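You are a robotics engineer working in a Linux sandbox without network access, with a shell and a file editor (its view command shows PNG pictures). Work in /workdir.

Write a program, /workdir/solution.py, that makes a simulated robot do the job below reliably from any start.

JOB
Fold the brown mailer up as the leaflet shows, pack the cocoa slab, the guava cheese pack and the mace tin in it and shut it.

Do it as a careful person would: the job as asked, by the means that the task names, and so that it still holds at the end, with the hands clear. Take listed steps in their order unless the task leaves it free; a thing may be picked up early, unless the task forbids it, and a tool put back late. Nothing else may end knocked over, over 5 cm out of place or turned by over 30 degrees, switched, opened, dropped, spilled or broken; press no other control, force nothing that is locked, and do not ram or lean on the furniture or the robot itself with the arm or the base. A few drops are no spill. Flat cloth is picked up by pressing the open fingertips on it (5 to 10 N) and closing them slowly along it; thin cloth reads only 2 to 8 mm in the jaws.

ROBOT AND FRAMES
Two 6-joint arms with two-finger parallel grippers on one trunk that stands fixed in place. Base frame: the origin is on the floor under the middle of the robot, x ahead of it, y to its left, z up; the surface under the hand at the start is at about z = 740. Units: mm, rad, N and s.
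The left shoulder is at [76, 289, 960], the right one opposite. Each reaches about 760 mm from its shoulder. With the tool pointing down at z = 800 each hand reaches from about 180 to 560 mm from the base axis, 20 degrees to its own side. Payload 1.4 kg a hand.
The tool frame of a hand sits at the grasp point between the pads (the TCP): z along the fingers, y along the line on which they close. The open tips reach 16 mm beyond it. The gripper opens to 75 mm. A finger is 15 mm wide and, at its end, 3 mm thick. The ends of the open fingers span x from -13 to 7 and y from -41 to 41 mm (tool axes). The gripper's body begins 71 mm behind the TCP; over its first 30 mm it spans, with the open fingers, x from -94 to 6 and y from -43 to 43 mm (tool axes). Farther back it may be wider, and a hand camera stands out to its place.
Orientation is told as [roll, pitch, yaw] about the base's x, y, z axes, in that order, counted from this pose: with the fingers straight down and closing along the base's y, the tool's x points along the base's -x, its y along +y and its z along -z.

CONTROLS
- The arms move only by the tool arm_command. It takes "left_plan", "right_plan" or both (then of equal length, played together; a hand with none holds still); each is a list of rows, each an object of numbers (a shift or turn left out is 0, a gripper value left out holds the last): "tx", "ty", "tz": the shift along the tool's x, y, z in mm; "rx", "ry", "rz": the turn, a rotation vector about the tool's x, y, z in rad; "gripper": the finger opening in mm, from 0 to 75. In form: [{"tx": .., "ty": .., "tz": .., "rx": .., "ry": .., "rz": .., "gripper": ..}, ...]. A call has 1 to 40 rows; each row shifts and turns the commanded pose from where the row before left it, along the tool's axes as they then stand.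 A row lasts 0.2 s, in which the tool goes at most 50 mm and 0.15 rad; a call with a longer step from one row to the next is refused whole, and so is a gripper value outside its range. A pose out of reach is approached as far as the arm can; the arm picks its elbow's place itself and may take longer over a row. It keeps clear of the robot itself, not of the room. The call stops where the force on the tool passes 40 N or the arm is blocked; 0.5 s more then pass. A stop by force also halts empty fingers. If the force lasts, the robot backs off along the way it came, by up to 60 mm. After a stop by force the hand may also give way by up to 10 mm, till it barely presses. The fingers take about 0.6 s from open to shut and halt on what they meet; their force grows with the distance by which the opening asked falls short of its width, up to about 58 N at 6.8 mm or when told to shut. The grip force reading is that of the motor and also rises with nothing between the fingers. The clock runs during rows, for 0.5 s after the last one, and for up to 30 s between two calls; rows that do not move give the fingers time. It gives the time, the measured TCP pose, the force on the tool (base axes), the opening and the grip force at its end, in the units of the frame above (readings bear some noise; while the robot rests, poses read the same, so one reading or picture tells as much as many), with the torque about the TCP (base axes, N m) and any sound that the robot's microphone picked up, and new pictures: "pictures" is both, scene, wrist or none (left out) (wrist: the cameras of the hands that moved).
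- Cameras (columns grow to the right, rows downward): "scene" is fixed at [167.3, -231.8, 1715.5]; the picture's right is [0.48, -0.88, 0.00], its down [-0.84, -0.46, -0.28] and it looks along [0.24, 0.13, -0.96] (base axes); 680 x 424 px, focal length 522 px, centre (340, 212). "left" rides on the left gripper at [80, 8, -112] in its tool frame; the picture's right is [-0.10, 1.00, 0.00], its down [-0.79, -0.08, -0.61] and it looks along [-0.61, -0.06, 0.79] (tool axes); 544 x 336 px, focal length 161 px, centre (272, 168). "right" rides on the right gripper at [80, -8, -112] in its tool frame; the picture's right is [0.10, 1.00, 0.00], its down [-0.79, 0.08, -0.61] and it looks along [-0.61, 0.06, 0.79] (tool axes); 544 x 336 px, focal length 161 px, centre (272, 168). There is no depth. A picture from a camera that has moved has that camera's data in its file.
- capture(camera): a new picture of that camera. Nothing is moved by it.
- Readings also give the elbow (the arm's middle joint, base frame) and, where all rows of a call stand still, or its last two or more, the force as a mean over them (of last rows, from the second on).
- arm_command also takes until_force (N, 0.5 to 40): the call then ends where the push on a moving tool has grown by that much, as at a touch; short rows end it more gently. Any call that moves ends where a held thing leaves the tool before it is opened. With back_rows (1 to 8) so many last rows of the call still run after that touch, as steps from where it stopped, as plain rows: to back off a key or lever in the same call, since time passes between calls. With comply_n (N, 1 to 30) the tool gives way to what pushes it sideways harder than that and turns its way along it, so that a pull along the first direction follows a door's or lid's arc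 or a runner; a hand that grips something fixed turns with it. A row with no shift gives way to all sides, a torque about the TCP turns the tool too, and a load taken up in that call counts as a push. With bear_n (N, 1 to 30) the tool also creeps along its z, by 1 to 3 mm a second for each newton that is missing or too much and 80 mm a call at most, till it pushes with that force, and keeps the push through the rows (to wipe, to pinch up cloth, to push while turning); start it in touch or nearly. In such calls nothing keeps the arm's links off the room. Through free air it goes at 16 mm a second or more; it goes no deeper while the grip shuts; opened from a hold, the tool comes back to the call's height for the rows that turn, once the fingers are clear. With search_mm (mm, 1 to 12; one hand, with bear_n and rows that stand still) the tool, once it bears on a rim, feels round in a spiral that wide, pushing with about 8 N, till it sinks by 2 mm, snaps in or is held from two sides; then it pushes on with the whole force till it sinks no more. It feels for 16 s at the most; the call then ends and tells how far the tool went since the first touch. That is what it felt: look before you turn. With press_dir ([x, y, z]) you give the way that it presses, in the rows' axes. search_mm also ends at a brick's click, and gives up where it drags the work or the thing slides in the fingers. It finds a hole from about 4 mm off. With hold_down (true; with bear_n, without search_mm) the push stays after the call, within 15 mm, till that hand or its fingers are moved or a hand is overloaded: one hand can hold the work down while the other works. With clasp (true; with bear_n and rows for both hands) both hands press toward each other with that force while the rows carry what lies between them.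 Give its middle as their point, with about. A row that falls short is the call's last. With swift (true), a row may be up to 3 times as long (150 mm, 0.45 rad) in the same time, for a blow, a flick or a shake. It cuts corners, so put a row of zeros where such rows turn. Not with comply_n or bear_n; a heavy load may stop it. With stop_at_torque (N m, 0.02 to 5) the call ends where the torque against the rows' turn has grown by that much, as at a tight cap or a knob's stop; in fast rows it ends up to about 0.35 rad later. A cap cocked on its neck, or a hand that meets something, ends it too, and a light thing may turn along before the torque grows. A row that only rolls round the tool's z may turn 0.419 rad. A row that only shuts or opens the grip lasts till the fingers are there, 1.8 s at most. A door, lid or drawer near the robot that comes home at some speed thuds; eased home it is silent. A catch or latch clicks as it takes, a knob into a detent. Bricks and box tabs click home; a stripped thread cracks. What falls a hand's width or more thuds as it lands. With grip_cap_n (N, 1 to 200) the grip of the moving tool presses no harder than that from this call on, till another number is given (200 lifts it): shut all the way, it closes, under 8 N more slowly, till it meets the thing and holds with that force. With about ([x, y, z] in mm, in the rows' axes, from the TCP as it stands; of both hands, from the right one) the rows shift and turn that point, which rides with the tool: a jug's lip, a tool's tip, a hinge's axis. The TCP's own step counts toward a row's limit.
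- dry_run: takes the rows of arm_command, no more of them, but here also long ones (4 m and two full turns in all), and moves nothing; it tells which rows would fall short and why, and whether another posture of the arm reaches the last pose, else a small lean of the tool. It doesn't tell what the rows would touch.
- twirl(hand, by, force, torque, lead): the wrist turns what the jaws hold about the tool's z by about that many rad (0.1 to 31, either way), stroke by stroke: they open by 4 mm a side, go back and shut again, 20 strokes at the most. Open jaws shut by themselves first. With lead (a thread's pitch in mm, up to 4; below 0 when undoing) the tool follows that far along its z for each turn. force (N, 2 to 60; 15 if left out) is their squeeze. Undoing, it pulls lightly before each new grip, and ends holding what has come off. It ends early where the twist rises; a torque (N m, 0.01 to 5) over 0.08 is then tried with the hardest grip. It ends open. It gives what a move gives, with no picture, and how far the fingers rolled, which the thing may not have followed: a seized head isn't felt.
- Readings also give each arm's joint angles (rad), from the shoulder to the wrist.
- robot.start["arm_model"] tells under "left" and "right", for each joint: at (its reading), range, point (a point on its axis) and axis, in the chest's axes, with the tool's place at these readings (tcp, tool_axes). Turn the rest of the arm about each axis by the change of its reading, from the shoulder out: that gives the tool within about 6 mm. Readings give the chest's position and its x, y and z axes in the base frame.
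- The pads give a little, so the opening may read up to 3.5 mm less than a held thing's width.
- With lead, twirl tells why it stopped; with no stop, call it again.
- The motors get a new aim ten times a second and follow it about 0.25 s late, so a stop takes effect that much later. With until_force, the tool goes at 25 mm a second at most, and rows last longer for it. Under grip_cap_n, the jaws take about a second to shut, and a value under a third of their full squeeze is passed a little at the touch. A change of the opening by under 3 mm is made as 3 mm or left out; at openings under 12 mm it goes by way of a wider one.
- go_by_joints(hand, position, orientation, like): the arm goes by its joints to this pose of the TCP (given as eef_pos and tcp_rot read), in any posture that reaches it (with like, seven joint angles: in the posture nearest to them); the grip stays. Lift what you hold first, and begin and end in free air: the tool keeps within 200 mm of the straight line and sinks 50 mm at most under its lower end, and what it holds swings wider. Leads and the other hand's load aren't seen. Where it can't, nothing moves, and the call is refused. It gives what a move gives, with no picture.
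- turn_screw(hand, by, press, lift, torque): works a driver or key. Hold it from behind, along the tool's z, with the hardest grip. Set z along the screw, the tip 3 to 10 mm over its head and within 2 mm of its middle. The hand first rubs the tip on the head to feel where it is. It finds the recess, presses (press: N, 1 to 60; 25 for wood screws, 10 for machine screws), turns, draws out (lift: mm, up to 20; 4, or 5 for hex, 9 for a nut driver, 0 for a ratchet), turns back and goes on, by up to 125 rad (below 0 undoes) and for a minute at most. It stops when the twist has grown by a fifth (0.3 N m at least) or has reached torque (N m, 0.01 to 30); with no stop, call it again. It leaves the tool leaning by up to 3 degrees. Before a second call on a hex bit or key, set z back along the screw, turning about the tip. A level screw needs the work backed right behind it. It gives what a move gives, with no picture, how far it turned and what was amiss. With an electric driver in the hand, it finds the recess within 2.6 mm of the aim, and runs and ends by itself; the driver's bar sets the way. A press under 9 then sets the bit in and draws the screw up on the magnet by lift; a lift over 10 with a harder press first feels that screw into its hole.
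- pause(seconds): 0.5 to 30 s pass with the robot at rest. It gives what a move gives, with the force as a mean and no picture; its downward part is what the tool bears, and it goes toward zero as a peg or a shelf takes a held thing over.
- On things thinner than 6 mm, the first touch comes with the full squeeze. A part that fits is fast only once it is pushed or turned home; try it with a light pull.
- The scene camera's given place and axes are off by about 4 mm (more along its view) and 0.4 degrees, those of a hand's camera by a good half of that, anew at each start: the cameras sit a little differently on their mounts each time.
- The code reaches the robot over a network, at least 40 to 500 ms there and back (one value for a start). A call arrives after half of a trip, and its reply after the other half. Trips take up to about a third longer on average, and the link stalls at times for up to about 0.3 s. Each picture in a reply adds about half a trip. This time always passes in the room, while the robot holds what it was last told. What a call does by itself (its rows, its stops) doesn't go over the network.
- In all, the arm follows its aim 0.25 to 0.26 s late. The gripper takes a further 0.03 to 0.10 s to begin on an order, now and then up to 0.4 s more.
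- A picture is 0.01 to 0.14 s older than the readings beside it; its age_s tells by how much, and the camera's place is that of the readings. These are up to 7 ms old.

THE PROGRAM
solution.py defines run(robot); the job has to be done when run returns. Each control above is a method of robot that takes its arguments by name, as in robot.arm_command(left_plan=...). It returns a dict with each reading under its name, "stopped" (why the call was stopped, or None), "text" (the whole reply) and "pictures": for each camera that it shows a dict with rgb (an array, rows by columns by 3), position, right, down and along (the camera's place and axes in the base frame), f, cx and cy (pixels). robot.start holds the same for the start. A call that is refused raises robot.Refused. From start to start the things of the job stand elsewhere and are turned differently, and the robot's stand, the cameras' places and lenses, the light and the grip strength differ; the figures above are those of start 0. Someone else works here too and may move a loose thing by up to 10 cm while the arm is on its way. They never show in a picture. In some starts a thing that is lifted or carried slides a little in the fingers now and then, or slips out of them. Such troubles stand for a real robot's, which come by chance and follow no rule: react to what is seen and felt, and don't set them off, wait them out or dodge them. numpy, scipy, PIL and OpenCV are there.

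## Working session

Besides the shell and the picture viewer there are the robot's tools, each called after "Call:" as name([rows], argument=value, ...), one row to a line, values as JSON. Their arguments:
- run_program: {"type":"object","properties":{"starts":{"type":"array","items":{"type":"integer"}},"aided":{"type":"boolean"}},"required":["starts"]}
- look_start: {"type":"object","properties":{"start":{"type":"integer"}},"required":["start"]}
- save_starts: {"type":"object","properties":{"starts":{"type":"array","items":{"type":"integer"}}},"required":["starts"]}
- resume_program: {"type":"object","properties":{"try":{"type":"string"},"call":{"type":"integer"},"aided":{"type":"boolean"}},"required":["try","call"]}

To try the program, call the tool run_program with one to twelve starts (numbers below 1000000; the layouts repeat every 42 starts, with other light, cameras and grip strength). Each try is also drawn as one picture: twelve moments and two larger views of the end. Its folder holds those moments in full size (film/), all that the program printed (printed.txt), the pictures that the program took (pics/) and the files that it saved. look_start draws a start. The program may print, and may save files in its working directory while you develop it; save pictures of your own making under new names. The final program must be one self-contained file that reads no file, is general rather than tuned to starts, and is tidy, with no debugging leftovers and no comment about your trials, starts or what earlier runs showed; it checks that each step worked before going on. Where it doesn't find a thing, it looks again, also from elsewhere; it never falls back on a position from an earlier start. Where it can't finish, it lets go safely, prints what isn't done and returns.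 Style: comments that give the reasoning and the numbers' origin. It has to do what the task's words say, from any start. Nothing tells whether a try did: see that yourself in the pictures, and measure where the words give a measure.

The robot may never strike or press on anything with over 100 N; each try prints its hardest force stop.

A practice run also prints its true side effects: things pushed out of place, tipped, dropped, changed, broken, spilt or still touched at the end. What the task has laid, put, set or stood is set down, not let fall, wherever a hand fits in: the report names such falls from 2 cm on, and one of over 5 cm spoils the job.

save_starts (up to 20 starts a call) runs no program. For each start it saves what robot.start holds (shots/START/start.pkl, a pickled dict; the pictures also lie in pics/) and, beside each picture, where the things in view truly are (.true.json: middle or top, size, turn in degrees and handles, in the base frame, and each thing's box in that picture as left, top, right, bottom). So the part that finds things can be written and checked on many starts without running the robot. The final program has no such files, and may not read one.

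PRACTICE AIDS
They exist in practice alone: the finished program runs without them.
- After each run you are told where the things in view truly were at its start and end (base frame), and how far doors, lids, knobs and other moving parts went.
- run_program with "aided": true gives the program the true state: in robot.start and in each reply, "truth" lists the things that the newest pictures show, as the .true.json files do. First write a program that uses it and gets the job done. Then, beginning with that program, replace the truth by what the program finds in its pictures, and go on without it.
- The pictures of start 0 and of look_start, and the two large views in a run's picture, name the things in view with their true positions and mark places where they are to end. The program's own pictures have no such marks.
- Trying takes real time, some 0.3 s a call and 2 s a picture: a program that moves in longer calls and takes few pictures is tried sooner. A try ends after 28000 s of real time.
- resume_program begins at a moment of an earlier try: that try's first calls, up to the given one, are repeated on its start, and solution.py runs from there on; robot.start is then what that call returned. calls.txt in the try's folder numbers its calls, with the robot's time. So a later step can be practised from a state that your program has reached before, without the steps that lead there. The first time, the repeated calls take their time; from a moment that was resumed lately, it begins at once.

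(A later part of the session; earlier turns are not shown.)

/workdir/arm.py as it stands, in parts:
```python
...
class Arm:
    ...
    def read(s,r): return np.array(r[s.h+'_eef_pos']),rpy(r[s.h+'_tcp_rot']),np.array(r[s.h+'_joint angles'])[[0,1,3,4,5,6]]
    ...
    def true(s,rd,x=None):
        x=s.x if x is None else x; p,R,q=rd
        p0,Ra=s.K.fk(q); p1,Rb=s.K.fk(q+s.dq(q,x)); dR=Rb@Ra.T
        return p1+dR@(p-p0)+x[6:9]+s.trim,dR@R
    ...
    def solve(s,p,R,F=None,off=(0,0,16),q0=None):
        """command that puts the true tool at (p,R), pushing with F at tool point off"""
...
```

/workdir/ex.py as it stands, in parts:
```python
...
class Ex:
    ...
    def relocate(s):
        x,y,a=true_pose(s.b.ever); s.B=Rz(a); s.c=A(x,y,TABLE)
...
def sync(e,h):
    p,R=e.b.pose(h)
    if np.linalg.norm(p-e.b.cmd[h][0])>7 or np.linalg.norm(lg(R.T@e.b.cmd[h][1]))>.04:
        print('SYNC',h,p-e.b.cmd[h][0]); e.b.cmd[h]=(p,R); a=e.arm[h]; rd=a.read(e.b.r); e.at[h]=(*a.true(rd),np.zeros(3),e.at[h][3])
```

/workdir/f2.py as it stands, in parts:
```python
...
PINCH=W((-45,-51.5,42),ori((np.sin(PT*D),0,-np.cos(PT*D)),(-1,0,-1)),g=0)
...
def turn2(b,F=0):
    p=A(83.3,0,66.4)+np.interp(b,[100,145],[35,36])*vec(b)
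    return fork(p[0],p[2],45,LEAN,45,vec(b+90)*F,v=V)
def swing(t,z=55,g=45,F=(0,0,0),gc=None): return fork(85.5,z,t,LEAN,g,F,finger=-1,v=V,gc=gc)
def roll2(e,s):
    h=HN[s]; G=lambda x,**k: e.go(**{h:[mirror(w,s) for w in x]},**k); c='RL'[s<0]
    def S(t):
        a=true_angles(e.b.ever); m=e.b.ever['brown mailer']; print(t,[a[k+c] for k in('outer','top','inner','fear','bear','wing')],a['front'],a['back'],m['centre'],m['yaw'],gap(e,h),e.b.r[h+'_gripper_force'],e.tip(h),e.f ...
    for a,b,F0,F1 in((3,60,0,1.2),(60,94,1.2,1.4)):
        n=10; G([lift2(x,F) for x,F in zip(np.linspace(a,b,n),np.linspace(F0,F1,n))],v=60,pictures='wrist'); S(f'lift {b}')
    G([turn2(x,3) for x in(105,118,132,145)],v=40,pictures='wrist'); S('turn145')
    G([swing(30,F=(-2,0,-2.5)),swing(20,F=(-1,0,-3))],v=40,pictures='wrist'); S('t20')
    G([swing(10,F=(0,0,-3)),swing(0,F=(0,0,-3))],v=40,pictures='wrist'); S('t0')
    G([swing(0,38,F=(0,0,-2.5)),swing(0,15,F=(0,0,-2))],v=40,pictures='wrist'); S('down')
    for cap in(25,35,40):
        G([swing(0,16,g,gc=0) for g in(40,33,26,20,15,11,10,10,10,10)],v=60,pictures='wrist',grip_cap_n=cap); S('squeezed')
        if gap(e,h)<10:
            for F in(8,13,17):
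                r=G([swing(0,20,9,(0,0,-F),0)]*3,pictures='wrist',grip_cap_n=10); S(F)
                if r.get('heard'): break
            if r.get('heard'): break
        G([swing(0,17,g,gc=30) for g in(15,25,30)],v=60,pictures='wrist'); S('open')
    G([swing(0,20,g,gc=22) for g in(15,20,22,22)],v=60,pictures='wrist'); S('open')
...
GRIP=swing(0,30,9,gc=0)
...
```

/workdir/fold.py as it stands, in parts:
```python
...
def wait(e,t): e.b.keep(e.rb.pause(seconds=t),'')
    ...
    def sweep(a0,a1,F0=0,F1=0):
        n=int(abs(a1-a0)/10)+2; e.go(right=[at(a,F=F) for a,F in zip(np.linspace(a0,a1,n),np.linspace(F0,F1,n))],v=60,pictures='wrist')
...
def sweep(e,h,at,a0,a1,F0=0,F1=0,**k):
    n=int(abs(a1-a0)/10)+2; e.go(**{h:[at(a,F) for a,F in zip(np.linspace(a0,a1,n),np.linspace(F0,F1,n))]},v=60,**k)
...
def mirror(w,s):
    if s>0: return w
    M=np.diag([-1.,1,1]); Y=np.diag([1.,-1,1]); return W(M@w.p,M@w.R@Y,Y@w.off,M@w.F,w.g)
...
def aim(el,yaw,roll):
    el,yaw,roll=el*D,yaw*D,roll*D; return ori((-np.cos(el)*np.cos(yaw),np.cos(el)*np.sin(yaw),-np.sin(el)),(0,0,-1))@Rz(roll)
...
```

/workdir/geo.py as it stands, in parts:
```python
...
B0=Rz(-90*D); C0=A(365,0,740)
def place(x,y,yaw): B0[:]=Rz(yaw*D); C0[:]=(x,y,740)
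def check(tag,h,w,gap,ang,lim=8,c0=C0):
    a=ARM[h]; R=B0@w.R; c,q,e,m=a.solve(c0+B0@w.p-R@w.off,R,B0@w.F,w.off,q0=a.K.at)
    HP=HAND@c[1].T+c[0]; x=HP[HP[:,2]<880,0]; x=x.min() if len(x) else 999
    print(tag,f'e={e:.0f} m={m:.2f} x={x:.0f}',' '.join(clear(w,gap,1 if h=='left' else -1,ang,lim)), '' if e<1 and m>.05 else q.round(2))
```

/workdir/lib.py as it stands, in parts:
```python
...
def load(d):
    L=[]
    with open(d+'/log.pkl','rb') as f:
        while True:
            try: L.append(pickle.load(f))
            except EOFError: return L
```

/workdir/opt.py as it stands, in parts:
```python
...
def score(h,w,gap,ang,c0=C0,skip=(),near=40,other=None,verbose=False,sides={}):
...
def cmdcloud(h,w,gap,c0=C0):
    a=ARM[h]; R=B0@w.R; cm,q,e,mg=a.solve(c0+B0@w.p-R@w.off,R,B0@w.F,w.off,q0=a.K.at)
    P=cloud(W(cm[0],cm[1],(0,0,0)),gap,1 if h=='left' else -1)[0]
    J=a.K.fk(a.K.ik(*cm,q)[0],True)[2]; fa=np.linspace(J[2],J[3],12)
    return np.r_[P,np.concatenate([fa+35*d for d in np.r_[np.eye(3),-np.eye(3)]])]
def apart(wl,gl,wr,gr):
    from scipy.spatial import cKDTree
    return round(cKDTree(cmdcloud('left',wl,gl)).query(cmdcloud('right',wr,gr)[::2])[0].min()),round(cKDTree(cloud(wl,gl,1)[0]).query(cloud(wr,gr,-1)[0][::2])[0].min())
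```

```bash
cd /workdir && head -26 runs/065_start34/printed.txt | cut -c1-210; grep -n "" runs/065_start34/log.txt | sed -n 28,36p | cut -c1-60; sed -n '165,172p' runs/065_start34/calls.txt
```

```text
gripped front=90 back=88 lid=1 fearR=90 bearR=90 outerR=90 topR=80 innerR=100 wingR=1 fearL=-29 innerL=1 | [382, 3, 741] -91  r[85.4  5.9 29.8]F[-0.4 -0.6 -7.6]
    align [2.8 5.1 3.5] [ 0.2  0.2 -1. ] 95
BODY left [-103.1  -84.8   13. ] 176.0
BODY left [-103.1  -84.8   13. ] 175.0
BODY left [-103.1  -84.8   13. ] 175.0
ear-1 15 front=90 back=88 fearR=90 outerR=90 topR=80 innerR=100 wingR=1 fearL=12 topL=1 innerL=1 | [382, 3, 741] -91  l[-119.   -49.8   12.2]F[-0.3  0.7  0.7]
ear-1 50 back=88 fearR=90 outerR=90 topR=80 innerR=100 wingR=1 fearL=53 bearL=-1 topL=1 innerL=1 | [382, 3, 741] -91  l[-107.5  -24.5   15.6]F[ 1.   1.1 -0.2]
ear-1 95 front=90 back=88 fearR=90 outerR=90 topR=80 wingR=1 fearL=110 bearL=-1 topL=1 innerL=1 | [382, 3, 741] -91  l[-76.6 -14.7  16.5]F[ 1.5  0.3 -0.5]
ear-1 145 front=90 back=88 lid=1 fearR=90 outerR=90 topR=80 wingR=1 fearL=139 bearL=-1 topL=1 | [378, 0, 741] -89  l[-51.9 -29.4  10.1]F[ 1.4 -3.2  1. ]
rest front=90 back=88 fearR=90 outerR=90 topR=80 innerR=100 wingR=1 fearL=83 topL=1 innerL=1 | [378, 0, 741] -89 
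    align [ 6.2 -2.9  1.9] [ 0.4  0.4 -0.9] 81
ear1 15 fearR=90 bearR=90 outerR=90 topR=80 innerR=100 wingR=1 fearL=83 bearL=15 topL=1 innerL=1 | [379, 0, 741] -89  l[-116.8   51.3   12.2]F[-0.8 -1.4  0.4]
ear1 50 fearR=90 bearR=90 outerR=90 topR=80 innerR=100 wingR=1 fearL=83 bearL=54 topL=1 innerL=1 | [379, 0, 741] -89  l[-107.3   25.    11.3]F[ 0.2 -1.2  0.5]
ear1 95 front=90 back=89 fearR=90 outerR=90 topR=80 innerR=100 wingR=1 fearL=83 bearL=98 topL=1 | [379, 0, 741] -89  l[-76.9  13.8  18. ]F[ 0.4 -0.2 -0. ]
HIT left fearL/body [-49.   28.3  13. ]
ear1 150 front=90 back=89 fearR=90 outerR=90 topR=80 innerR=100 wingR=1 fearL=102 bearL=154 wingL=1 | [380, 1, 742] -90  l[-48.2  37.1  23.3]F[ 2.2  2.4 -0.9]
rest back=89 fearR=90 bearR=90 outerR=90 topR=80 innerR=100 wingR=1 bearL=93 topL=1 innerL=1 | [380, 1, 741] -90 
    align [-2.9 -2.8  0.9] [-0.7 -1.   0.4] 92
tilted front=89 back=89 lid=1 fearR=90 outerR=90 topR=80 innerR=100 wingR=1 topL=1 innerL=1 | [380, 0, 750] -90 6
down front=89 back=89 lid=1 fearR=90 outerR=90 topR=80 innerR=100 wingR=1 outerL=10 topL=6 innerL=5 | [379, 0, 743] -91 1
lift 60 [57.3, 7.0, 6.0, 86.4, 92.9, 1.1] 89.4 88.6 [379.0, 0.0, 742.0] -91.0 25.8 0.1 [-132.3    7.5   89.8] [ 0.3 -0.9  0.2] [] 
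lift 94 [90.4, 7.7, 6.1, 86.4, 92.9, 1.1] 89.4 88.6 [379.0, 0.0, 742.0] -91.0 44.5 0.1 [-74.8   3.6 102.2] [ 1.9  0.7 -1.1] [] 
turn145 [90.4, 43.1, 12.8, 90.1, 92.9, 1.1] 89.4 88.6 [379.0, -1.0, 741.0] -91.0 44.6 1.0 [-52.4   1.4  87.1] [ 2.5  1.2 -3.3] [] 
t20 [90.4, 77.7, 11.8, 90.0, 92.9, 1.1] 89.4 88.6 [379.0, -1.0, 741.0] -91.0 44.5 0.1 [-82.7   1.1  52.7] [-0.  0. -2.] [] 
t0 [88.6, 98.2, 14.1, 90.0, 92.9, 1.1] 89.4 88.6 [379.0, -1.0, 741.0] -91.0 44.5 0.3 [-83.9   1.2  51.8] [-0.9 -0.6 -1. ] [] 
RESYNC  left None [('left hand out of reach, approached as far as the arm can', 'row 2 (row 2: the arm would meet the other arm; short by 5.0 mm and 0.0 rad)')]
28:#33 t=420.8  l: p=[368.7, 99.0, 851.9] e=[-0.4, -2.9, 1.2
29:#34 t=422.7  l: p=[366.0, 76.0, 837.2] e=[-6.8, 1.6, -11.
30:#35 t=424.2  l: p=[366.6, 60.3, 828.1] e=[-7.2, 4.5, -9.4
31:#36 t=425.7  l: p=[366.1, 53.0, 817.3] e=[-5.7, 6.3, -8.5
32:#37 t=426.8  l: p=[367.0, 52.8, 815.1] e=[-3.6, 4.9, -42.
33:#38 t=429.4  l: p=[367.8, 61.8, 813.8] e=[2.5, 10.2, -32.
34:#39 t=430.8  l: p=[369.2, 57.6, 813.0] e=[0.8, 4.3, -31.2
35:#40 t=432.2  l: p=[369.1, 60.9, 812.4] e=[1.2, 11.1, -31.
36:#41 t=433.6  l: p=[368.1, 57.8, 811.9] e=[1.9, 4.1, -30.1
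165 415.3 s arm_command
166 418.1 s arm_command
167 420.8 s arm_command
168 422.7 s arm_command
169 424.2 s arm_command
170 425.7 s arm_command
171 426.8 s arm_command
172 429.4 s arm_command
```

```bash
cd /workdir && python3 - <<'E'
s=open('/workdir/f2.py').read()
s=s.replace("def roll2(e,s):","def roll2(e,s,skip=False):")
s=s.replace("    for a,b,F0,F1 in((3,60,0,1.2),(60,94,1.2,1.4)):","    for a,b,F0,F1 in((3,60,0,1.2),(60,94,1.2,1.4))*(not skip):")
s=s.replace("    G([turn2(x,3) for x in(105,118,132,145)],v=40,pictures='wrist'); S('turn145')","""    if not skip: G([turn2(x,3) for x in(105,118,132,145)],v=40,pictures='wrist'); S('turn145')
    if s<0:
        w=GRIP.but(g=26); e.go(right=[GRIP,w,w,w,w.but(d=(0,0,60)),w.but(d=(90,0,70))],v=150)""")
open('/workdir/f2.py','w').write(s)
E
cat > solution.py <<'E'
import sys; sys.path.insert(0,'/workdir')
from f2 import *
def run(robot):
    e=Ex(robot,34); e.arm['left'].trim+=A(6.1,-.6,0); roll2(e,-1,True)
    w=mirror(swing(0,20,22,gc=22),-1); e.go(left=[w.but(d=(0,0,70)),w.but(d=(-90,0,80))],v=150,pictures='both'); e.st('free')
E
```

```text
(no output)
```

Call:
resume_program(try="065_start34", call=168, aided=true)

```text
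start 34: the program ran to its end; ended at 464 s after 21 calls; force stops 0; side effects: none; picture: runs/066_start34/film.png
truly, at the start (base frame, mm): brown mailer middle [341.0, 49.0, 741.0], turned -81.0 degrees; cocoa slab middle [543.0, 255.0, 748.0], turned -61.0 degrees; brown mailer inside top [345.0, 50.0, 743.0], turned -81.0 degrees; guava cheese pack middle [552.0, 411.0, 748.0], turned -31.0 degrees; mace tin middle [595.0, -233.0, 748.0], turned -163.0 degrees; brown mailer right wall top middle [365.0, -101.0, 741.0], turned to -0.0 degrees (shut 90.0, open 0.0); brown mailer right outer wall middle [359.0, -65.0, 741.0], turned to -0.0 degrees (shut 90.0, open 0.0); brown mailer right front ear middle [276.0, -65.0, 741.0], turned to -0.0 degrees (shut 90.0, open 0.0); brown mailer right inner wall middle [370.0, -135.0, 741.0], turned to -0.0 degrees (shut 90.0, open 0.0); brown mailer right back ear middle [439.0, -39.0, 741.0], turned to 0.0 degrees (shut 90.0, open 0.0); brown mailer front wall middle [259.0, 36.0, 741.0], turned to 0.0 degrees (shut 90.0, open 0.0); brown mailer left inner wall middle [313.0, 234.0, 741.0], turned to -0.0 degrees (shut 90.0, open 0.0); brown mailer left wall top middle [318.0, 199.0, 741.0], turned to -0.0 degrees (shut 90.0, open 0.0); brown mailer left outer wall middle [324.0, 164.0, 741.0], turned to -0.0 degrees (shut 90.0, open 0.0); brown mailer back wall middle [425.0, 62.0, 741.0], turned to -0.0 degrees (shut 90.0, open 0.0); brown mailer left front ear middle [244.0, 138.0, 741.0], turned to -0.0 degrees (shut 90.0, open 0.0)
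truly, at the end (base frame, mm): brown mailer middle [361.0, -4.0, 741.0], turned -91.0 degrees; cocoa slab middle [543.0, 255.0, 748.0], turned -61.0 degrees; brown mailer inside top [365.0, -4.0, 743.0], turned -91.0 degrees; guava cheese pack middle [552.0, 411.0, 748.0], turned -31.0 degrees; mace tin middle [595.0, -233.0, 748.0], turned -163.0 degrees; brown mailer right lid wing middle [413.0, -101.0, 856.0], turned to 1.3 degrees (shut 90.0, open 0.0); brown mailer left lid wing middle [416.0, 91.0, 856.0], turned to 1.1 degrees (shut 90.0, open 0.0); brown mailer left wall top middle [363.0, 76.0, 807.0], turned to 90.0 degrees (shut 90.0, open 0.0); brown mailer right wall top middle [360.0, -85.0, 807.0], turned to 79.2 degrees (shut 90.0, open 0.0); brown mailer left outer wall middle [363.0, 79.0, 774.0], turned to 89.6 degrees (shut 90.0, open 0.0); brown mailer right outer wall middle [360.0, -88.0, 774.0], turned to 89.7 degrees (shut 90.0, open 0.0); brown mailer right back ear middle [390.0, -85.0, 773.0], turned to 89.5 degrees (shut 90.0, open 0.0); brown mailer left back ear middle [392.0, 75.0, 773.0], turned to 89.4 degrees (shut 90.0, open 0.0); brown mailer left inner wall middle [363.0, 72.0, 775.0], turned to 89.4 degrees (shut 90.0, open 0.0); brown mailer right inner wall middle [360.0, -81.0, 776.0], turned to 100.0 degrees (shut 90.0, open 0.0); brown mailer lid middle [415.0, -5.0, 856.0], turned to -0.3 degrees (shut 90.0, open 0.0)
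truly, parts that move: brown mailer right wall top turns from 90 (shut) to 0 (open) degrees: -0 at the start, -0 to 80 on the way, 79.2 at the end; brown mailer right outer wall turns from 90 (shut) to 0 (open) degrees: -0 at the start, -0 to 90.3 on the way, 89.7 at the end; brown mailer right front ear turns from 90 (shut) to 0 (open) degrees: -0 at the start, -0 to 89.8 on the way, 89.5 at the end; brown mailer right inner wall turns from 90 (shut) to 0 (open) degrees: -0 at the start, -0 to 100.5 on the way, 100 at the end; brown mailer right back ear turns from 90 (shut) to 0 (open) degrees: 0 at the start, 0 to 89.9 on the way, 89.5 at the end; brown mailer front wall turns from 90 (shut) to 0 (open) degrees: 0 at the start, 0 to 90.3 on the way, 89.1 at the end; brown mailer left inner wall turns from 90 (shut) to 0 (open) degrees: -0 at the start, -0 to 108.7 on the way, 89.4 at the end; brown mailer left wall top turns from 90 (shut) to 0 (open) degrees: -0 at the start, -0 to 98.2 on the way, 90 at the end
6 -3.1 -3.5] [] 
13 [89.9, 73.5, 106.7, 89.5, 89.5, 1.1] 88.9 88.7 [378.0, -6.0, 743.0] -92.0 9.1 11.8 [-77.9   3.7  14.7] [-1.5 -2.9 -8.1] [] 
BODY left [-85.5   5.   20. ] 175.0
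BODY left [-85.5   5.   20. ] 169.0
BODY left [-85.5   5.   20. ] 169.0
BODY left [-85.5   5.   20. ] 169.0
17 [89.8, 75.4, 104.8, 89.5, 89.5, 1.1] 88.9 88.7 [378.0, -6.0, 743.0] -92.0 9.1 11.8 [-77.9   2.6  13.8] [ -1.4  -2.8 -11.9] [] 
BODY left [-85.5   5.   17. ] 178.0
open [89.7, 77.2, 102.0, 89.5, 89.5, 1.1] 87.9 88.9 [371.0, -3.0, 741.0] -89.0 30.1 0.1 [-84.7   6.4  18.7] [-0.3 -0.6  0.2] [] 
squeezed [89.9, 78.4, 102.0, 89.5, 89.5, 1.1] 88.2 88.9 [367.0, -4.0, 742.0] -91.0 8.8 32.9 [-81.6   6.   17. ] [-0.3  0.3 -0.6] [] 
8 [89.7, 78.4, 101.9, 89.5, 89.5, 1.1] 88.2 88.9 [366.0, -3.0, 742.0] -91.0 8.8 33.4 [-81.    3.   15.5] [-1.1 -1.9 -4.9] [] 
13 [89.7, 78.4, 101.9, 89.5, 89.5, 1.1] 88.2 88.9 [366.0, -3.0, 742.0] -91.0 8.8 33.2 [-81.2   0.7  13.5] [-0.9 -1.7 -9.5] [] 
BODY left [-85.5   5.   20. ] 175.0
BODY left [-85.5   5.   20. ] 169.0
BODY left [-85.5   5.   20. ] 169.0
BODY left [-85.5   5.   20. ] 169.0
17 [89.7, 78.5, 101.9, 89.5, 89.5, 1.1] 88.2 88.9 [366.0, -3.0, 742.0] -91.0 8.8 32.4 [-81.   -0.1  12.7] [ -0.7  -1.5 -13.4] [] 
BODY left [-85.5   5.   17. ] 178.0
open [89.7, 79.3, 100.0, 89.5, 89.5, 1.1] 88.3 88.9 [363.0, 0.0, 741.0] -90.0 29.8 0.0 [-83.7   7.5  20.5] [-0.   0.3 -1.2] [] 
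squeezed [89.7, 80.2, 100.2, 89.5, 89.5, 1.1] 88.8 89.0 [362.0, -6.0, 742.0] -92.0 8.6 38.0 [-79.3   7.5  18.6] [-0.6  0.3 -0.9] ['heard: click'] 
8 [89.7, 80.2, 100.2, 89.5, 89.5, 1.1] 88.8 89.0 [361.0, -6.0, 742.0] -92.0 8.6 38.2 [-78.4   5.3  17.1] [-1.3 -2.1 -4.8] [] 
13 [89.7, 80.2, 100.2, 89.5, 89.5, 1.1] 88.9 89.1 [361.0, -6.0, 742.0] -92.0 8.6 38.3 [-78.1   3.6  15.6] [-1.  -1.7 -9.6] [] 
BODY left [-85.5   5.   20. ] 175.0
BODY left [-85.5   5.   20. ] 169.0
BODY left [-85.5   5.   20. ] 169.0
BODY left [-85.5   5.   20. ] 169.0
17 [89.7, 80.2, 100.1, 89.5, 89.5, 1.1] 88.9 89.1 [361.0, -6.0, 742.0] -92.0 8.6 38.4 [-78.1   1.8  14.5] [ -0.8  -1.3 -13.8] [] 
BODY left [-85.5   5.   17. ] 178.0
open [89.6, 90.0, 89.4, 89.4, 89.4, 1.1] 89.1 89.2 [361.0, -4.0, 741.0] -91.0 29.8 0.1 [-83.7   7.1  20.8] [ 0.   0.8 -1.6] [] 
open [89.6, 90.0, 89.4, 89.4, 89.4, 1.1] 89.1 89.2 [361.0, -4.0, 741.0] -91.0 23.7 0.0 [-83.8   5.4  20.4] [-0.4 -0.3  0.2] [] 
free bearR=90 outerR=90 topR=79 innerR=100 wingR=1 fearL=89 bearL=89 outerL=90 topL=90 innerL=89 wingL=1 | [361, -4, 741] -91
```

```bash
cd /workdir
tail -1 runs/066_start34/calls.txt
cat > f3.py <<'E'
from f2 import *
BOX=dict(front=90,back=89,fearR=90,bearR=90,outerR=90,topR=85,innerR=95,fearL=90,bearL=90,outerL=90,topL=85,innerL=95)
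WING=A((-30,25,-10,80),(0,25,0,80),(40,25,5,80),(70,25,15,80),(100,25,30,80),(130,25,45,80),(175,25,55,80))
def wing_at(ph,F=0,a=44,z=116,o=None):
    d=A(np.cos(ph*D),-np.sin(ph*D),0); n=A(-np.sin(ph*D),-np.cos(ph*D),0); p=A(72,51.5,z)+d*a-n*5
    return W(p,aim(*(o or [np.interp(ph,WING[:,0],WING[:,k]) for k in(1,2,3)])),(0,0,16),n*F,0)
E
cat > tmp/c21.py <<'E'
import sys; sys.path.insert(0,'/workdir')
from f3 import *
from opt import *
place(385,0,-90)
oth=cmdcloud('left',PINCH.but(F=(0,0,-8)),3)
for a in(-30,0,40,70,100,130,155,175):
    an={**BOX,'wingR':max(a,0),'wingL':95}; w=wing_at(a,2)
    print(a,score('right',w,0,an,other=oth,verbose=True),apart(PINCH.but(F=(0,0,-8)),3,w,0))
E
python3 tmp/c21.py
```

```text
189 463.5 s arm_command
-30 ({'clear': 24, 'joint': 31, 'keep': 205, 'other': 172}, 'wingR', 'finger') (183, 174)
0 ({'clear': 0, 'joint': 40, 'keep': 160, 'other': 170}, 'wingR', 'tip') (177, 172)
40 ({'clear': 0, 'joint': 41, 'keep': 122, 'other': 170}, 'wingR', 'tip') (158, 155)
70 ({'clear': 15, 'joint': 52, 'keep': 91, 'other': 171}, 'wingR', 'tip') (137, 134)
100 ({'clear': 28, 'joint': 54, 'keep': 70, 'other': 175}, 'wingR', 'tip') (115, 111)
130 ({'clear': 25, 'joint': 44, 'keep': 70, 'other': 180}, 'wingR', 'finger') (98, 94)
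155 ({'clear': 15, 'joint': 48, 'keep': 85, 'other': 182}, 'wingR', 'finger') (86, 84)
175 ({'clear': 6, 'joint': 52, 'keep': 101, 'other': 182}, 'wingR', 'finger') (68, 63)
```

```bash
cd /workdir && cat >> f3.py <<'E'
P2=W((-42,-51.5,50),ori((1,0,-1.05),(-1,0,-1)),g=0)
def wing(e,s,top=178,t=1):
    h,o=HN[s],HN[-s]; P=mirror(P2,s); back=-P.R[:,2]; at=lambda a,F=0:mirror(wing_at(a,F),s)
    e.go(**{o:[P.but(d=back*50+A(0,-5,25),g=40)]},v=150,grip_cap_n=200); sync(e,o)
    e.go(**{o:[P.but(g=40)]},v=80); e.go(**{o:[P]*6},grip_cap_n=20); e.go(**{o:[P.but(F=(0,0,-8))]*2},pictures='wrist'); e.st('pinched',o); e.relocate()
    w=at(-35); e.go(**{h:[w.but(p=(200*s,20,125)),w.but(d=(70*s,0,5)),w]},v=150,pictures='wrist')
    for a,b,F0,F1 in((-35,15,0,1.2),(15,50,1.2,1.6),(50,100,1.6,2),(100,150,2,2.5),(150,top,2.5,4)):
        sweep(e,h,at,a,b,F0,F1,pictures='wrist'); e.st(f'wing {b}',h)
    wait(e,t); sweep(e,h,at,top,70,2,0); e.go(**{h:[at(70).but(d=(70*s,-10,20))]},v=120,pictures='both'); e.st('rest')
    w=P.but(g=40); e.go(**{o:[P,w,w,w,w.but(d=back*60+A(0,0,20)),w.but(d=back*60+A(-90*s,0,30))]},v=120)
E
cat > solution.py <<'E'
import sys; sys.path.insert(0,'/workdir')
from f3 import *
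def run(robot):
    e=Ex(robot,34); e.arm['left'].trim+=A(6.1,-.6,0); wing(e,1); wing(e,-1)
E
cat > tmp/c21.py <<'E'
import sys; sys.path.insert(0,'/workdir')
from f3 import *
from opt import *
place(361,-4,-91)
check('P2','left',P2.but(F=(0,0,-8)),3,{**BOX,'wingL':90}); check('P2','left',P2,40,{**BOX,'wingL':90})
for a in(130,155,178): print(apart(P2.but(F=(0,0,-8)),3,wing_at(a,3),0))
E
python3 tmp/c21.py
```

```text
P2 e=0 m=0.68 x=249 front/tip:0 front/finger:0 topL/finger:7 innerL/finger:6 wingL/body:6 
P2 e=0 m=0.71 x=268 topL/finger:7 innerL/finger:6 wingL/finger:6 wingL/body:6 
(84, 85)
(70, 71)
(51, 49)
```

```bash
cd /workdir && cat > tmp/c21.py <<'E'
import sys; sys.path.insert(0,'/workdir')
from f3 import *
from opt import *
place(375,0,-90)
for a in(130,178):
  for el in(15,30):
    for yaw in(40,50):
      for roll in(20,50,80,110):
        w=wing_at(a,3,o=(el,yaw,roll)); s=score('right',w,0,{**BOX,'wingR':a-3,'wingL':95},verbose=True)
        print(a,el,yaw,roll,s,apart(P2.but(F=(0,0,-8)),3,w,0)[0])
E
python3 tmp/c21.py
```

```text
130 15 40 20 ({'clear': 14, 'joint': 27, 'keep': 91}, 'wingR', 'tip') 88
130 15 40 50 ({'clear': 16, 'joint': 23, 'keep': 67}, 'wingR', 'tip') 87
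130 15 40 80 ({'clear': 21, 'joint': 14, 'keep': 62}, 'wingR', 'tip') 86
130 15 40 110 ({'clear': 25, 'joint': 1, 'keep': 66}, 'wingR', 'tip') 86
130 15 50 20 ({'clear': 14, 'joint': 22, 'keep': 78}, 'wingR', 'tip') 85
130 15 50 50 ({'clear': 20, 'joint': 15, 'keep': 60}, 'wingR', 'tip') 84
130 15 50 80 ({'clear': 26, 'joint': 3, 'keep': 56}, 'wingR', 'tip') 84
130 15 50 110 ({'clear': 27, 'joint': -86, 'keep': 61}, 'topR', 'body') 86
130 30 40 20 ({'clear': 3, 'joint': 54, 'keep': 88}, 'wingR', 'tip') 87
130 30 40 50 ({'clear': 7, 'joint': 54, 'keep': 69}, 'wingR', 'tip') 85
130 30 40 80 ({'clear': 15, 'joint': 50, 'keep': 67}, 'wingR', 'tip') 85
130 30 40 110 ({'clear': 24, 'joint': 40, 'keep': 78}, 'wingR', 'tip') 85
130 30 50 20 ({'clear': 4, 'joint': 50, 'keep': 74}, 'wingR', 'tip') 84
130 30 50 50 ({'clear': 11, 'joint': 48, 'keep': 62}, 'wingR', 'tip') 83
130 30 50 80 ({'clear': 21, 'joint': 43, 'keep': 62}, 'wingR', 'tip') 83
130 30 50 110 ({'clear': 20, 'joint': 25, 'keep': 76}, 'wingR', 'tip') 83
178 15 40 20 ({'clear': 1, 'joint': 36, 'keep': 128}, 'wingR', 'tip') 93
178 15 40 50 ({'clear': 0, 'joint': 32, 'keep': 105}, 'wingR', 'tip') 101
178 15 40 80 ({'clear': 0, 'joint': 24, 'keep': 101}, 'wingR', 'tip') 91
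178 15 40 110 ({'clear': 0, 'joint': 14, 'keep': 104}, 'wingR', 'tip') 90
178 15 50 20 ({'clear': 4, 'joint': 31, 'keep': 115}, 'wingR', 'tip') 79
178 15 50 50 ({'clear': 0, 'joint': 25, 'keep': 98}, 'wingR', 'tip') 93
178 15 50 80 ({'clear': 1, 'joint': 15, 'keep': 95}, 'wingR', 'tip') 65
178 15 50 110 ({'clear': 2, 'joint': 3, 'keep': 101}, 'wingR', 'tip') 70
178 30 40 20 ({'clear': 0, 'joint': 69, 'keep': 124}, 'wingR', 'tip') 93
178 30 40 50 ({'clear': 0, 'joint': 69, 'keep': 107}, 'wingR', 'tip') 101
178 30 40 80 ({'clear': 0, 'joint': 66, 'keep': 105}, 'wingR', 'tip') 88
178 30 40 110 ({'clear': 0, 'joint': 39, 'keep': 116}, 'wingR', 'tip') 95
178 30 50 20 ({'clear': 0, 'joint': 65, 'keep': 110}, 'wingR', 'tip') 82
178 30 50 50 ({'clear': 0, 'joint': 62, 'keep': 100}, 'wingR', 'tip') 90
178 30 50 80 ({'clear': 0, 'joint': 58, 'keep': 101}, 'wingR', 'tip') 64
178 30 50 110 ({'clear': 1, 'joint': 25, 'keep': 116}, 'wingR', 'tip') 80
```

```bash
cd /workdir && sed -i 's/(130,25,45,80),(175,25,55,80))/(130,25,42,65),(175,25,48,45))/' f3.py
```

```text
(no output)
```

Call:
resume_program(try="066_start34", call=189, aided=true)

```text
start 34: the program ran to its end; ended at 532 s after 28 calls; force stops 0; side effects: none; picture: runs/067_start34/film.png
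truly, at the start (base frame, mm): brown mailer middle [341.0, 49.0, 741.0], turned -81.0 degrees; cocoa slab middle [543.0, 255.0, 748.0], turned -61.0 degrees; brown mailer inside top [345.0, 50.0, 743.0], turned -81.0 degrees; guava cheese pack middle [552.0, 411.0, 748.0], turned -31.0 degrees; mace tin middle [595.0, -233.0, 748.0], turned -163.0 degrees; brown mailer right wall top middle [365.0, -101.0, 741.0], turned to -0.0 degrees (shut 90.0, open 0.0); brown mailer right outer wall middle [359.0, -65.0, 741.0], turned to -0.0 degrees (shut 90.0, open 0.0); brown mailer right front ear middle [276.0, -65.0, 741.0], turned to -0.0 degrees (shut 90.0, open 0.0); brown mailer right inner wall middle [370.0, -135.0, 741.0], turned to -0.0 degrees (shut 90.0, open 0.0); brown mailer right back ear middle [439.0, -39.0, 741.0], turned to 0.0 degrees (shut 90.0, open 0.0); brown mailer front wall middle [259.0, 36.0, 741.0], turned to 0.0 degrees (shut 90.0, open 0.0); brown mailer left inner wall middle [313.0, 234.0, 741.0], turned to -0.0 degrees (shut 90.0, open 0.0); brown mailer left wall top middle [318.0, 199.0, 741.0], turned to -0.0 degrees (shut 90.0, open 0.0); brown mailer left outer wall middle [324.0, 164.0, 741.0], turned to -0.0 degrees (shut 90.0, open 0.0); brown mailer back wall middle [425.0, 62.0, 741.0], turned to -0.0 degrees (shut 90.0, open 0.0); brown mailer left front ear middle [244.0, 138.0, 741.0], turned to -0.0 degrees (shut 90.0, open 0.0)
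truly, at the end (base frame, mm): brown mailer middle [367.0, -4.0, 741.0], turned -92.0 degrees; cocoa slab middle [543.0, 255.0, 748.0], turned -61.0 degrees; brown mailer inside top [371.0, -4.0, 743.0], turned -92.0 degrees; guava cheese pack middle [552.0, 411.0, 748.0], turned -31.0 degrees; mace tin middle [595.0, -233.0, 748.0], turned -163.0 degrees; brown mailer left lid wing middle [400.0, 65.0, 857.0], turned to 95.2 degrees (shut 90.0, open 0.0); brown mailer left wall top middle [370.0, 77.0, 807.0], turned to 90.0 degrees (shut 90.0, open 0.0); brown mailer right lid wing middle [402.0, -95.0, 857.0], turned to 41.4 degrees (shut 90.0, open 0.0); brown mailer right wall top middle [364.0, -84.0, 807.0], turned to 80.9 degrees (shut 90.0, open 0.0); brown mailer left outer wall middle [370.0, 80.0, 774.0], turned to 89.6 degrees (shut 90.0, open 0.0); brown mailer left inner wall middle [370.0, 73.0, 775.0], turned to 89.4 degrees (shut 90.0, open 0.0); brown mailer left front ear middle [340.0, 78.0, 773.0], turned to 89.4 degrees (shut 90.0, open 0.0); brown mailer right outer wall middle [364.0, -87.0, 774.0], turned to 89.6 degrees (shut 90.0, open 0.0); brown mailer right inner wall middle [364.0, -80.0, 776.0], turned to 98.4 degrees (shut 90.0, open 0.0); brown mailer lid middle [421.0, -6.0, 856.0], turned to -1.2 degrees (shut 90.0, open 0.0); brown mailer tuck flap middle [424.0, -6.0, 935.0], turned to -0.2 degrees (shut 90.0, open 0.0)
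truly, parts that move: brown mailer right wall top turns from 90 (shut) to 0 (open) degrees: -0 at the start, -0 to 80.9 on the way, 80.9 at the end; brown mailer right outer wall turns from 90 (shut) to 0 (open) degrees: -0 at the start, -0 to 89.8 on the way, 89.6 at the end; brown mailer right front ear turns from 90 (shut) to 0 (open) degrees: -0 at the start, -0 to 89.5 on the way, 89.5 at the end; brown mailer right inner wall turns from 90 (shut) to 0 (open) degrees: -0 at the start, -0 to 100.4 on the way, 98.4 at the end; brown mailer right back ear turns from 90 (shut) to 0 (open) degrees: 0 at the start, 0 to 89.5 on the way, 89.5 at the end; brown mailer front wall turns from 90 (shut) to 0 (open) degrees: 0 at the start, 0 to 91.2 on the way, 89.2 at the end; brown mailer left inner wall turns from 90 (shut) to 0 (open) degrees: -0 at the start, -0 to 108.7 on the way, 89.4 at the end; brown mailer left wall top turns from 90 (shut) to 0 (open) degrees: -0 at the start, -0 to 98.2 on the way, 90 at the end
pinched front=89 back=89 outerR=90 topR=79 innerR=100 wingR=1 bearL=89 outerL=90 topL=90 innerL=89 wingL=1 | [360, -4, 742] -91  l[-41.7 -49.   51.4]F[ 0.4  0.3 -8.8]
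wing 15 front=90 back=91 outerR=90 topR=79 innerR=100 wingR=8 fearL=90 outerL=90 topL=90 innerL=89 wingL=1 | [359, -5, 743] -91 2 r[115.9  46.2 119.2]F[-0.7 -1.4 -0.8]
wing 50 front=91 back=91 lid=10 outerR=90 topR=79 innerR=100 wingR=14 outerL=90 topL=90 innerL=89 wingL=1 | [358, -5, 744] -92 3 r[105.4  30.1 122.9]F[-2.3 -2.6 -1.8]
wing 100 front=91 lid=12 outerR=90 topR=79 innerR=100 wingR=29 outerL=90 topL=90 innerL=89 wingL=1 | [358, -5, 744] -91 3 r[ 79.6  31.7 125.1]F[-7.4 -1.6 -1.6]
wing 150 front=91 lid=11 outerR=90 topR=81 innerR=98 wingR=66 outerL=90 topL=90 innerL=89 wingL=1 | [366, 3, 744] -86 1 r[ 59.   56.3 129.4]F[-10.5   1.8  -3.5]
HIT right wingR/body [ 29.8  38.  116. ]
HIT right flap/body [ 28.2  45.  116. ]
wing 178 front=91 back=90 lid=1 outerR=90 topR=81 innerR=98 wingR=78 outerL=90 topL=90 innerL=89 | [369, 6, 743] -84 1 r[ 52.4  78.4 132.7]F[-8.  3. -3.]
rest front=90 back=91 lid=2 outerR=90 topR=81 innerR=98 wingR=42 outerL=90 topL=90 innerL=89 wingL=1 | [356, -2, 742] -92 1
pinched front=90 back=91 lid=1 outerR=90 topR=81 innerR=98 wingR=41 outerL=90 topL=90 innerL=89 wingL=1 | [366, -4, 742] -92 1 r[ 44.6 -47.7  51.9]F[ -2.8   0.6 -10.8]
wing 15 front=91 back=91 fearR=90 outerR=90 topR=81 innerR=98 wingR=41 outerL=90 topL=90 innerL=89 wingL=10 | [366, -4, 744] -91 2 l[-112.8   46.7  117.8]F[-1.5 -1.9  0.1]
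wing 50 front=91 back=91 lid=9 outerR=90 topR=81 innerR=98 wingR=41 outerL=90 topL=90 innerL=89 wingL=27 | [365, -3, 744] -91 3 l[-104.    28.2  120.3]F[ 0.4 -3.3 -1.5]
wing 100 front=90 lid=1 outerR=90 topR=81 innerR=98 wingR=41 outerL=90 topL=90 innerL=89 wingL=100 | [366, -3, 743] -91 2 l[-67.3   9.  118.1]F[ 1.  -0.1 -0.8]
wing 150 front=89 lid=-4 outerR=90 topR=81 innerR=98 wingR=41 outerL=90 topL=90 innerL=89 wingL=144 | [366, -4, 741] -92  l[-36.1  31.3 124.3]F[ 2.3  2.3 -1.4]
wing 178 front=89 back=88 lid=-8 bearR=89 outerR=90 topR=81 innerR=98 wingR=41 topL=90 wingL=172 | [366, -4, 741] -92  l[-31.   59.9 132.4]F[ 1.9  3.3 -2. ]
rest front=89 back=89 lid=-2 outerR=90 topR=81 innerR=98 wingR=41 outerL=90 topL=90 innerL=89 wingL=95 | [366, -4, 742] -92
```

```bash
cd /workdir
tail -1 runs/067_start34/calls.txt
python3 - <<'E'
s=open('/workdir/f3.py').read()
s=s.replace("def wing_at(ph,F=0,a=44,z=116,o=None):","def wing_at(ph,F=0,z=108,o=None):\n    a=np.interp(ph,[60,120],[48,42])")
s=s.replace("p=A(72,51.5,z)+d*a-n*5","p=A(72,51.5+np.interp(ph,[0,30,70,120],[0,-13,-13,0]),z)+d*a-n*5")
s+='''
LH=A(0,51.5,66.4)
def lid_frame(lam,ph):
    """corner point, unit vectors along lid and flap"""
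    l=A(0,-np.sin(lam*D),np.cos(lam*D)); f=A(0,-np.sin((lam+ph)*D),np.cos((lam+ph)*D)); return LH+99.5*l,l,f
def flap_pinch(ph,g=0,b=28,gam=55,u=25,lam=0):
    c,l,f=lid_frame(lam,ph); U=A(1,0,0)
    return W(c+f*b+U*u,ori(-U*np.cos(gam*D)-f*np.sin(gam*D),U-f),g=g)
def cup(lam,ph,t,b,g,F=(0,0,0),u=15):
    """front fingertip on the flap, b from its hinge; tool t degrees from vertical, pointing to the back"""
    c,l,f=lid_frame(lam,ph); n=np.cross(f,A(1,0,0)); R=ori((0,np.sin(t*D),-np.cos(t*D)),(1,0,0))
    return W(c+f*b+n*1.4+A(u,0,0),R,(0,-np.sign(R[1,1])*g/2,16),F,g)
'''
open('/workdir/f3.py','w').write(s)
E
cat > tmp/c21.py <<'E'
import sys; sys.path.insert(0,'/workdir')
from f3 import *
from opt import *
place(385,0,-90)
for gam in(30,45,60,80):
  for ph in(0,60,90,112):
    check(f'{gam} {ph}','right',flap_pinch(ph,gam=gam),3,{**BOX,'wingR':95,'wingL':95,'flap':ph},lim=5)
for x in((0,57,0,45,45),(0,113,0,45,50),(25,113,10,42,50),(56,113,21,35,50),(70,105,10,22,50)):
    w=cup(*x); check(x,'right',w,x[4],{**BOX,'wingR':92,'wingL':92,'flap':x[1],'lid':x[0]},lim=12); print(w.p,w.p+w.R@(-2*w.off*A(0,1,0)))
E
python3 tmp/c21.py
```

```text
217 531.8 s arm_command
30 0 e=0 m=0.59 x=999 flap/tip:0 flap/finger:0 
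30 60 e=0 m=0.44 x=999 flap/tip:0 flap/finger:0 
30 90 e=111 m=-0.01 x=238 flap/tip:0 flap/finger:0 [ 0.6  0.7  2.8 -1.5  1.1 -1.6]
30 112 e=387 m=-0.00 x=103 flap/tip:0 flap/finger:0 wingR/finger:0 [ 0.5  1.1  3.  -1.5  1.  -1.8]
45 0 e=0 m=0.75 x=999 flap/tip:0 flap/finger:0 
45 60 e=0 m=0.47 x=999 flap/tip:0 flap/finger:0 
45 90 e=113 m=-0.01 x=231 flap/tip:0 flap/finger:0 [ 0.8  0.7  2.8 -1.5  1.5 -1.6]
45 112 e=473 m=-0.00 x=74 flap/tip:0 flap/finger:0 wingR/finger:0 [ 0.7  1.3  3.  -1.5  1.5 -1.9]
60 0 e=0 m=0.48 x=999 flap/tip:0 flap/finger:0 
60 60 e=0 m=0.58 x=999 flap/tip:0 flap/finger:0 
60 90 e=74 m=-0.01 x=247 flap/tip:0 flap/finger:0 [ 0.9  0.7  2.6 -1.5  2.  -1.6]
60 112 e=470 m=-0.00 x=88 flap/tip:0 flap/finger:0 [ 0.9  1.3  3.  -1.5  1.9 -1.9]
80 0 e=0 m=0.06 x=999 flap/tip:0 flap/finger:0 
80 60 e=0 m=0.84 x=999 flap/tip:0 flap/finger:0 
80 90 e=15 m=-0.01 x=276 flap/tip:0 flap/finger:0 [ 1.1  0.8  2.4 -1.5  2.5 -1.6]
80 112 e=381 m=-0.00 x=162 flap/tip:0 flap/finger:0 [ 1.   1.3  2.8 -1.5  2.3 -2. ]
(0, 57, 0, 45, 45) e=69 m=-0.09 x=999 flap/tip:0 flap/finger:5 [ 0.7  1.3  0.   1.5  1.6 -0.8]
[ 15.   14.5 191.6] [ 15.   59.5 191.6]
(0, 113, 0, 45, 50) e=0 m=0.06 x=999 lid/tip:4 lid/finger:4 flap/tip:0 flap/finger:5 
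[ 15.    9.5 149.6] [ 15.   59.5 149.6]
(25, 113, 10, 42, 50) e=0 m=0.49 x=348 lid/tip:5 lid/finger:8 flap/tip:1 flap/finger:11 
[ 15.  -19.7 126.3] [ 15.   29.5 135. ]
(56, 113, 21, 35, 50) e=0 m=0.85 x=330 lid/tip:5 flap/tip:1 flap/finger:8 
[ 15.  -39.   87.9] [ 15.    7.6 105.9]
(70, 105, 10, 22, 50) e=0 m=0.69 x=322 front/tip:11 lid/tip:1 lid/finger:8 flap/tip:1 flap/finger:5 
[ 15.  -45.3  78.6] [15.   3.9 87.3]
```

```bash
cd /workdir
cat > tmp/c21.py <<'E'
import sys; sys.path.insert(0,'/workdir')
from f3 import *
from opt import *
import json,glob
for x in(365,400,440):
  place(x,0,-90)
  for gam in(30,45,60):
    out=[]
    for ph in(0,60,70,80,90,100):
        w=flap_pinch(ph,gam=gam); a=ARM['right']; R=B0@w.R; c,q,e,m=a.solve(C0+B0@w.p-R@w.off,R,q0=a.K.at); out.append(round(m if e<1 else -e,2))
    print(x,gam,*out)
print(ARM['right'].K.rng.round(2).tolist())
S=[]
for i in range(42):
    T={}
    for f in glob.glob(f'shots/{i}/pics/*.true.json'):
        J=json.load(open(f)); J=J if isinstance(J,list) else J.get('things',J)
        T.update({t['name']:t for t in J})
    for n in('cocoa slab','guava cheese pack','mace tin'):
        if n in T:
            c=A(*T[n]['centre']); s=1 if c[1]>0 else -1; d=c[:2]-(60,300*s); rel=(T[n]['yaw']-np.arctan2(d[1],d[0])/D+90)%180-90
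            S.append((i,n[0],round(np.linalg.norm(d)),round(rel)))
print(len(S),[s for s in S if s[2]>520]); print([s for s in S if s[2]<260]); print(T[n])
E
python3 tmp/c21.py
```

```text
365 30 0.59 0.37 0.24 -26.3 -142.77 -284.46
365 45 0.8 0.41 0.31 -1.34 -137.88 -305.36
365 60 0.53 0.53 0.42 0.14 -87.98 -259.42
400 30 0.58 0.49 0.31 0.01 -90.18 -203.72
400 45 0.71 0.51 0.42 0.06 -94.92 -247.99
400 60 0.43 0.62 0.51 0.18 -62.94 -206.02
440 30 0.56 0.64 0.4 0.12 -42.71 -128.51
440 45 0.57 0.65 0.49 0.15 -51.53 -166.36
440 60 0.26 0.74 0.62 0.24 -32.71 -150.26
[[-2.58, 3.02], [-1.54, 2.06], [0.03, 3.05], [-1.54, 1.54], [0.03, 3.11], [-2.06, 2.06]]
126 [(0, 'g', 564, -60), (2, 'g', 528, -47), (3, 'g', 564, 32), (3, 'm', 570, -70), (11, 'g', 589, -34), (14, 'g', 530, -56), (14, 'm', 539, 45), (15, 'c', 544, -89), (16, 'c', 521, -2), (22, 'c', 594, 66), (23, 'm', 619, 26), (28, 'g', 525, 80), (28, 'm', 529, 86), (30, 'c', 523, 8), (30, 'g', 596, 36), (31, 'c', 553, -15), (34, 'm', 539, 10), (35, 'g', 537, 41)]
[(4, 'c', 188, 80), (4, 'g', 160, 6), (5, 'c', 194, -17), (8, 'c', 183, 43), (10, 'g', 187, -1), (10, 'm', 258, 68), (13, 'c', 249, -31), (17, 'c', 201, -44), (20, 'c', 250, 13), (21, 'c', 253, 22), (22, 'g', 253, 21), (26, 'c', 228, -71), (33, 'm', 222, 35), (36, 'c', 182, 7), (36, 'm', 223, 70), (37, 'c', 245, -6), (37, 'm', 236, 26), (41, 'c', 237, -16)]
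{'name': 'mace tin', 'centre': [508.0, -287.0, 748.0], 'size': [62.0, 44.0, 16.0], 'yaw': -35.0, 'tilt': 0, 'foot_top_z': [740.0, 756.0], 'box': [104, 165, 127, 188]}
```

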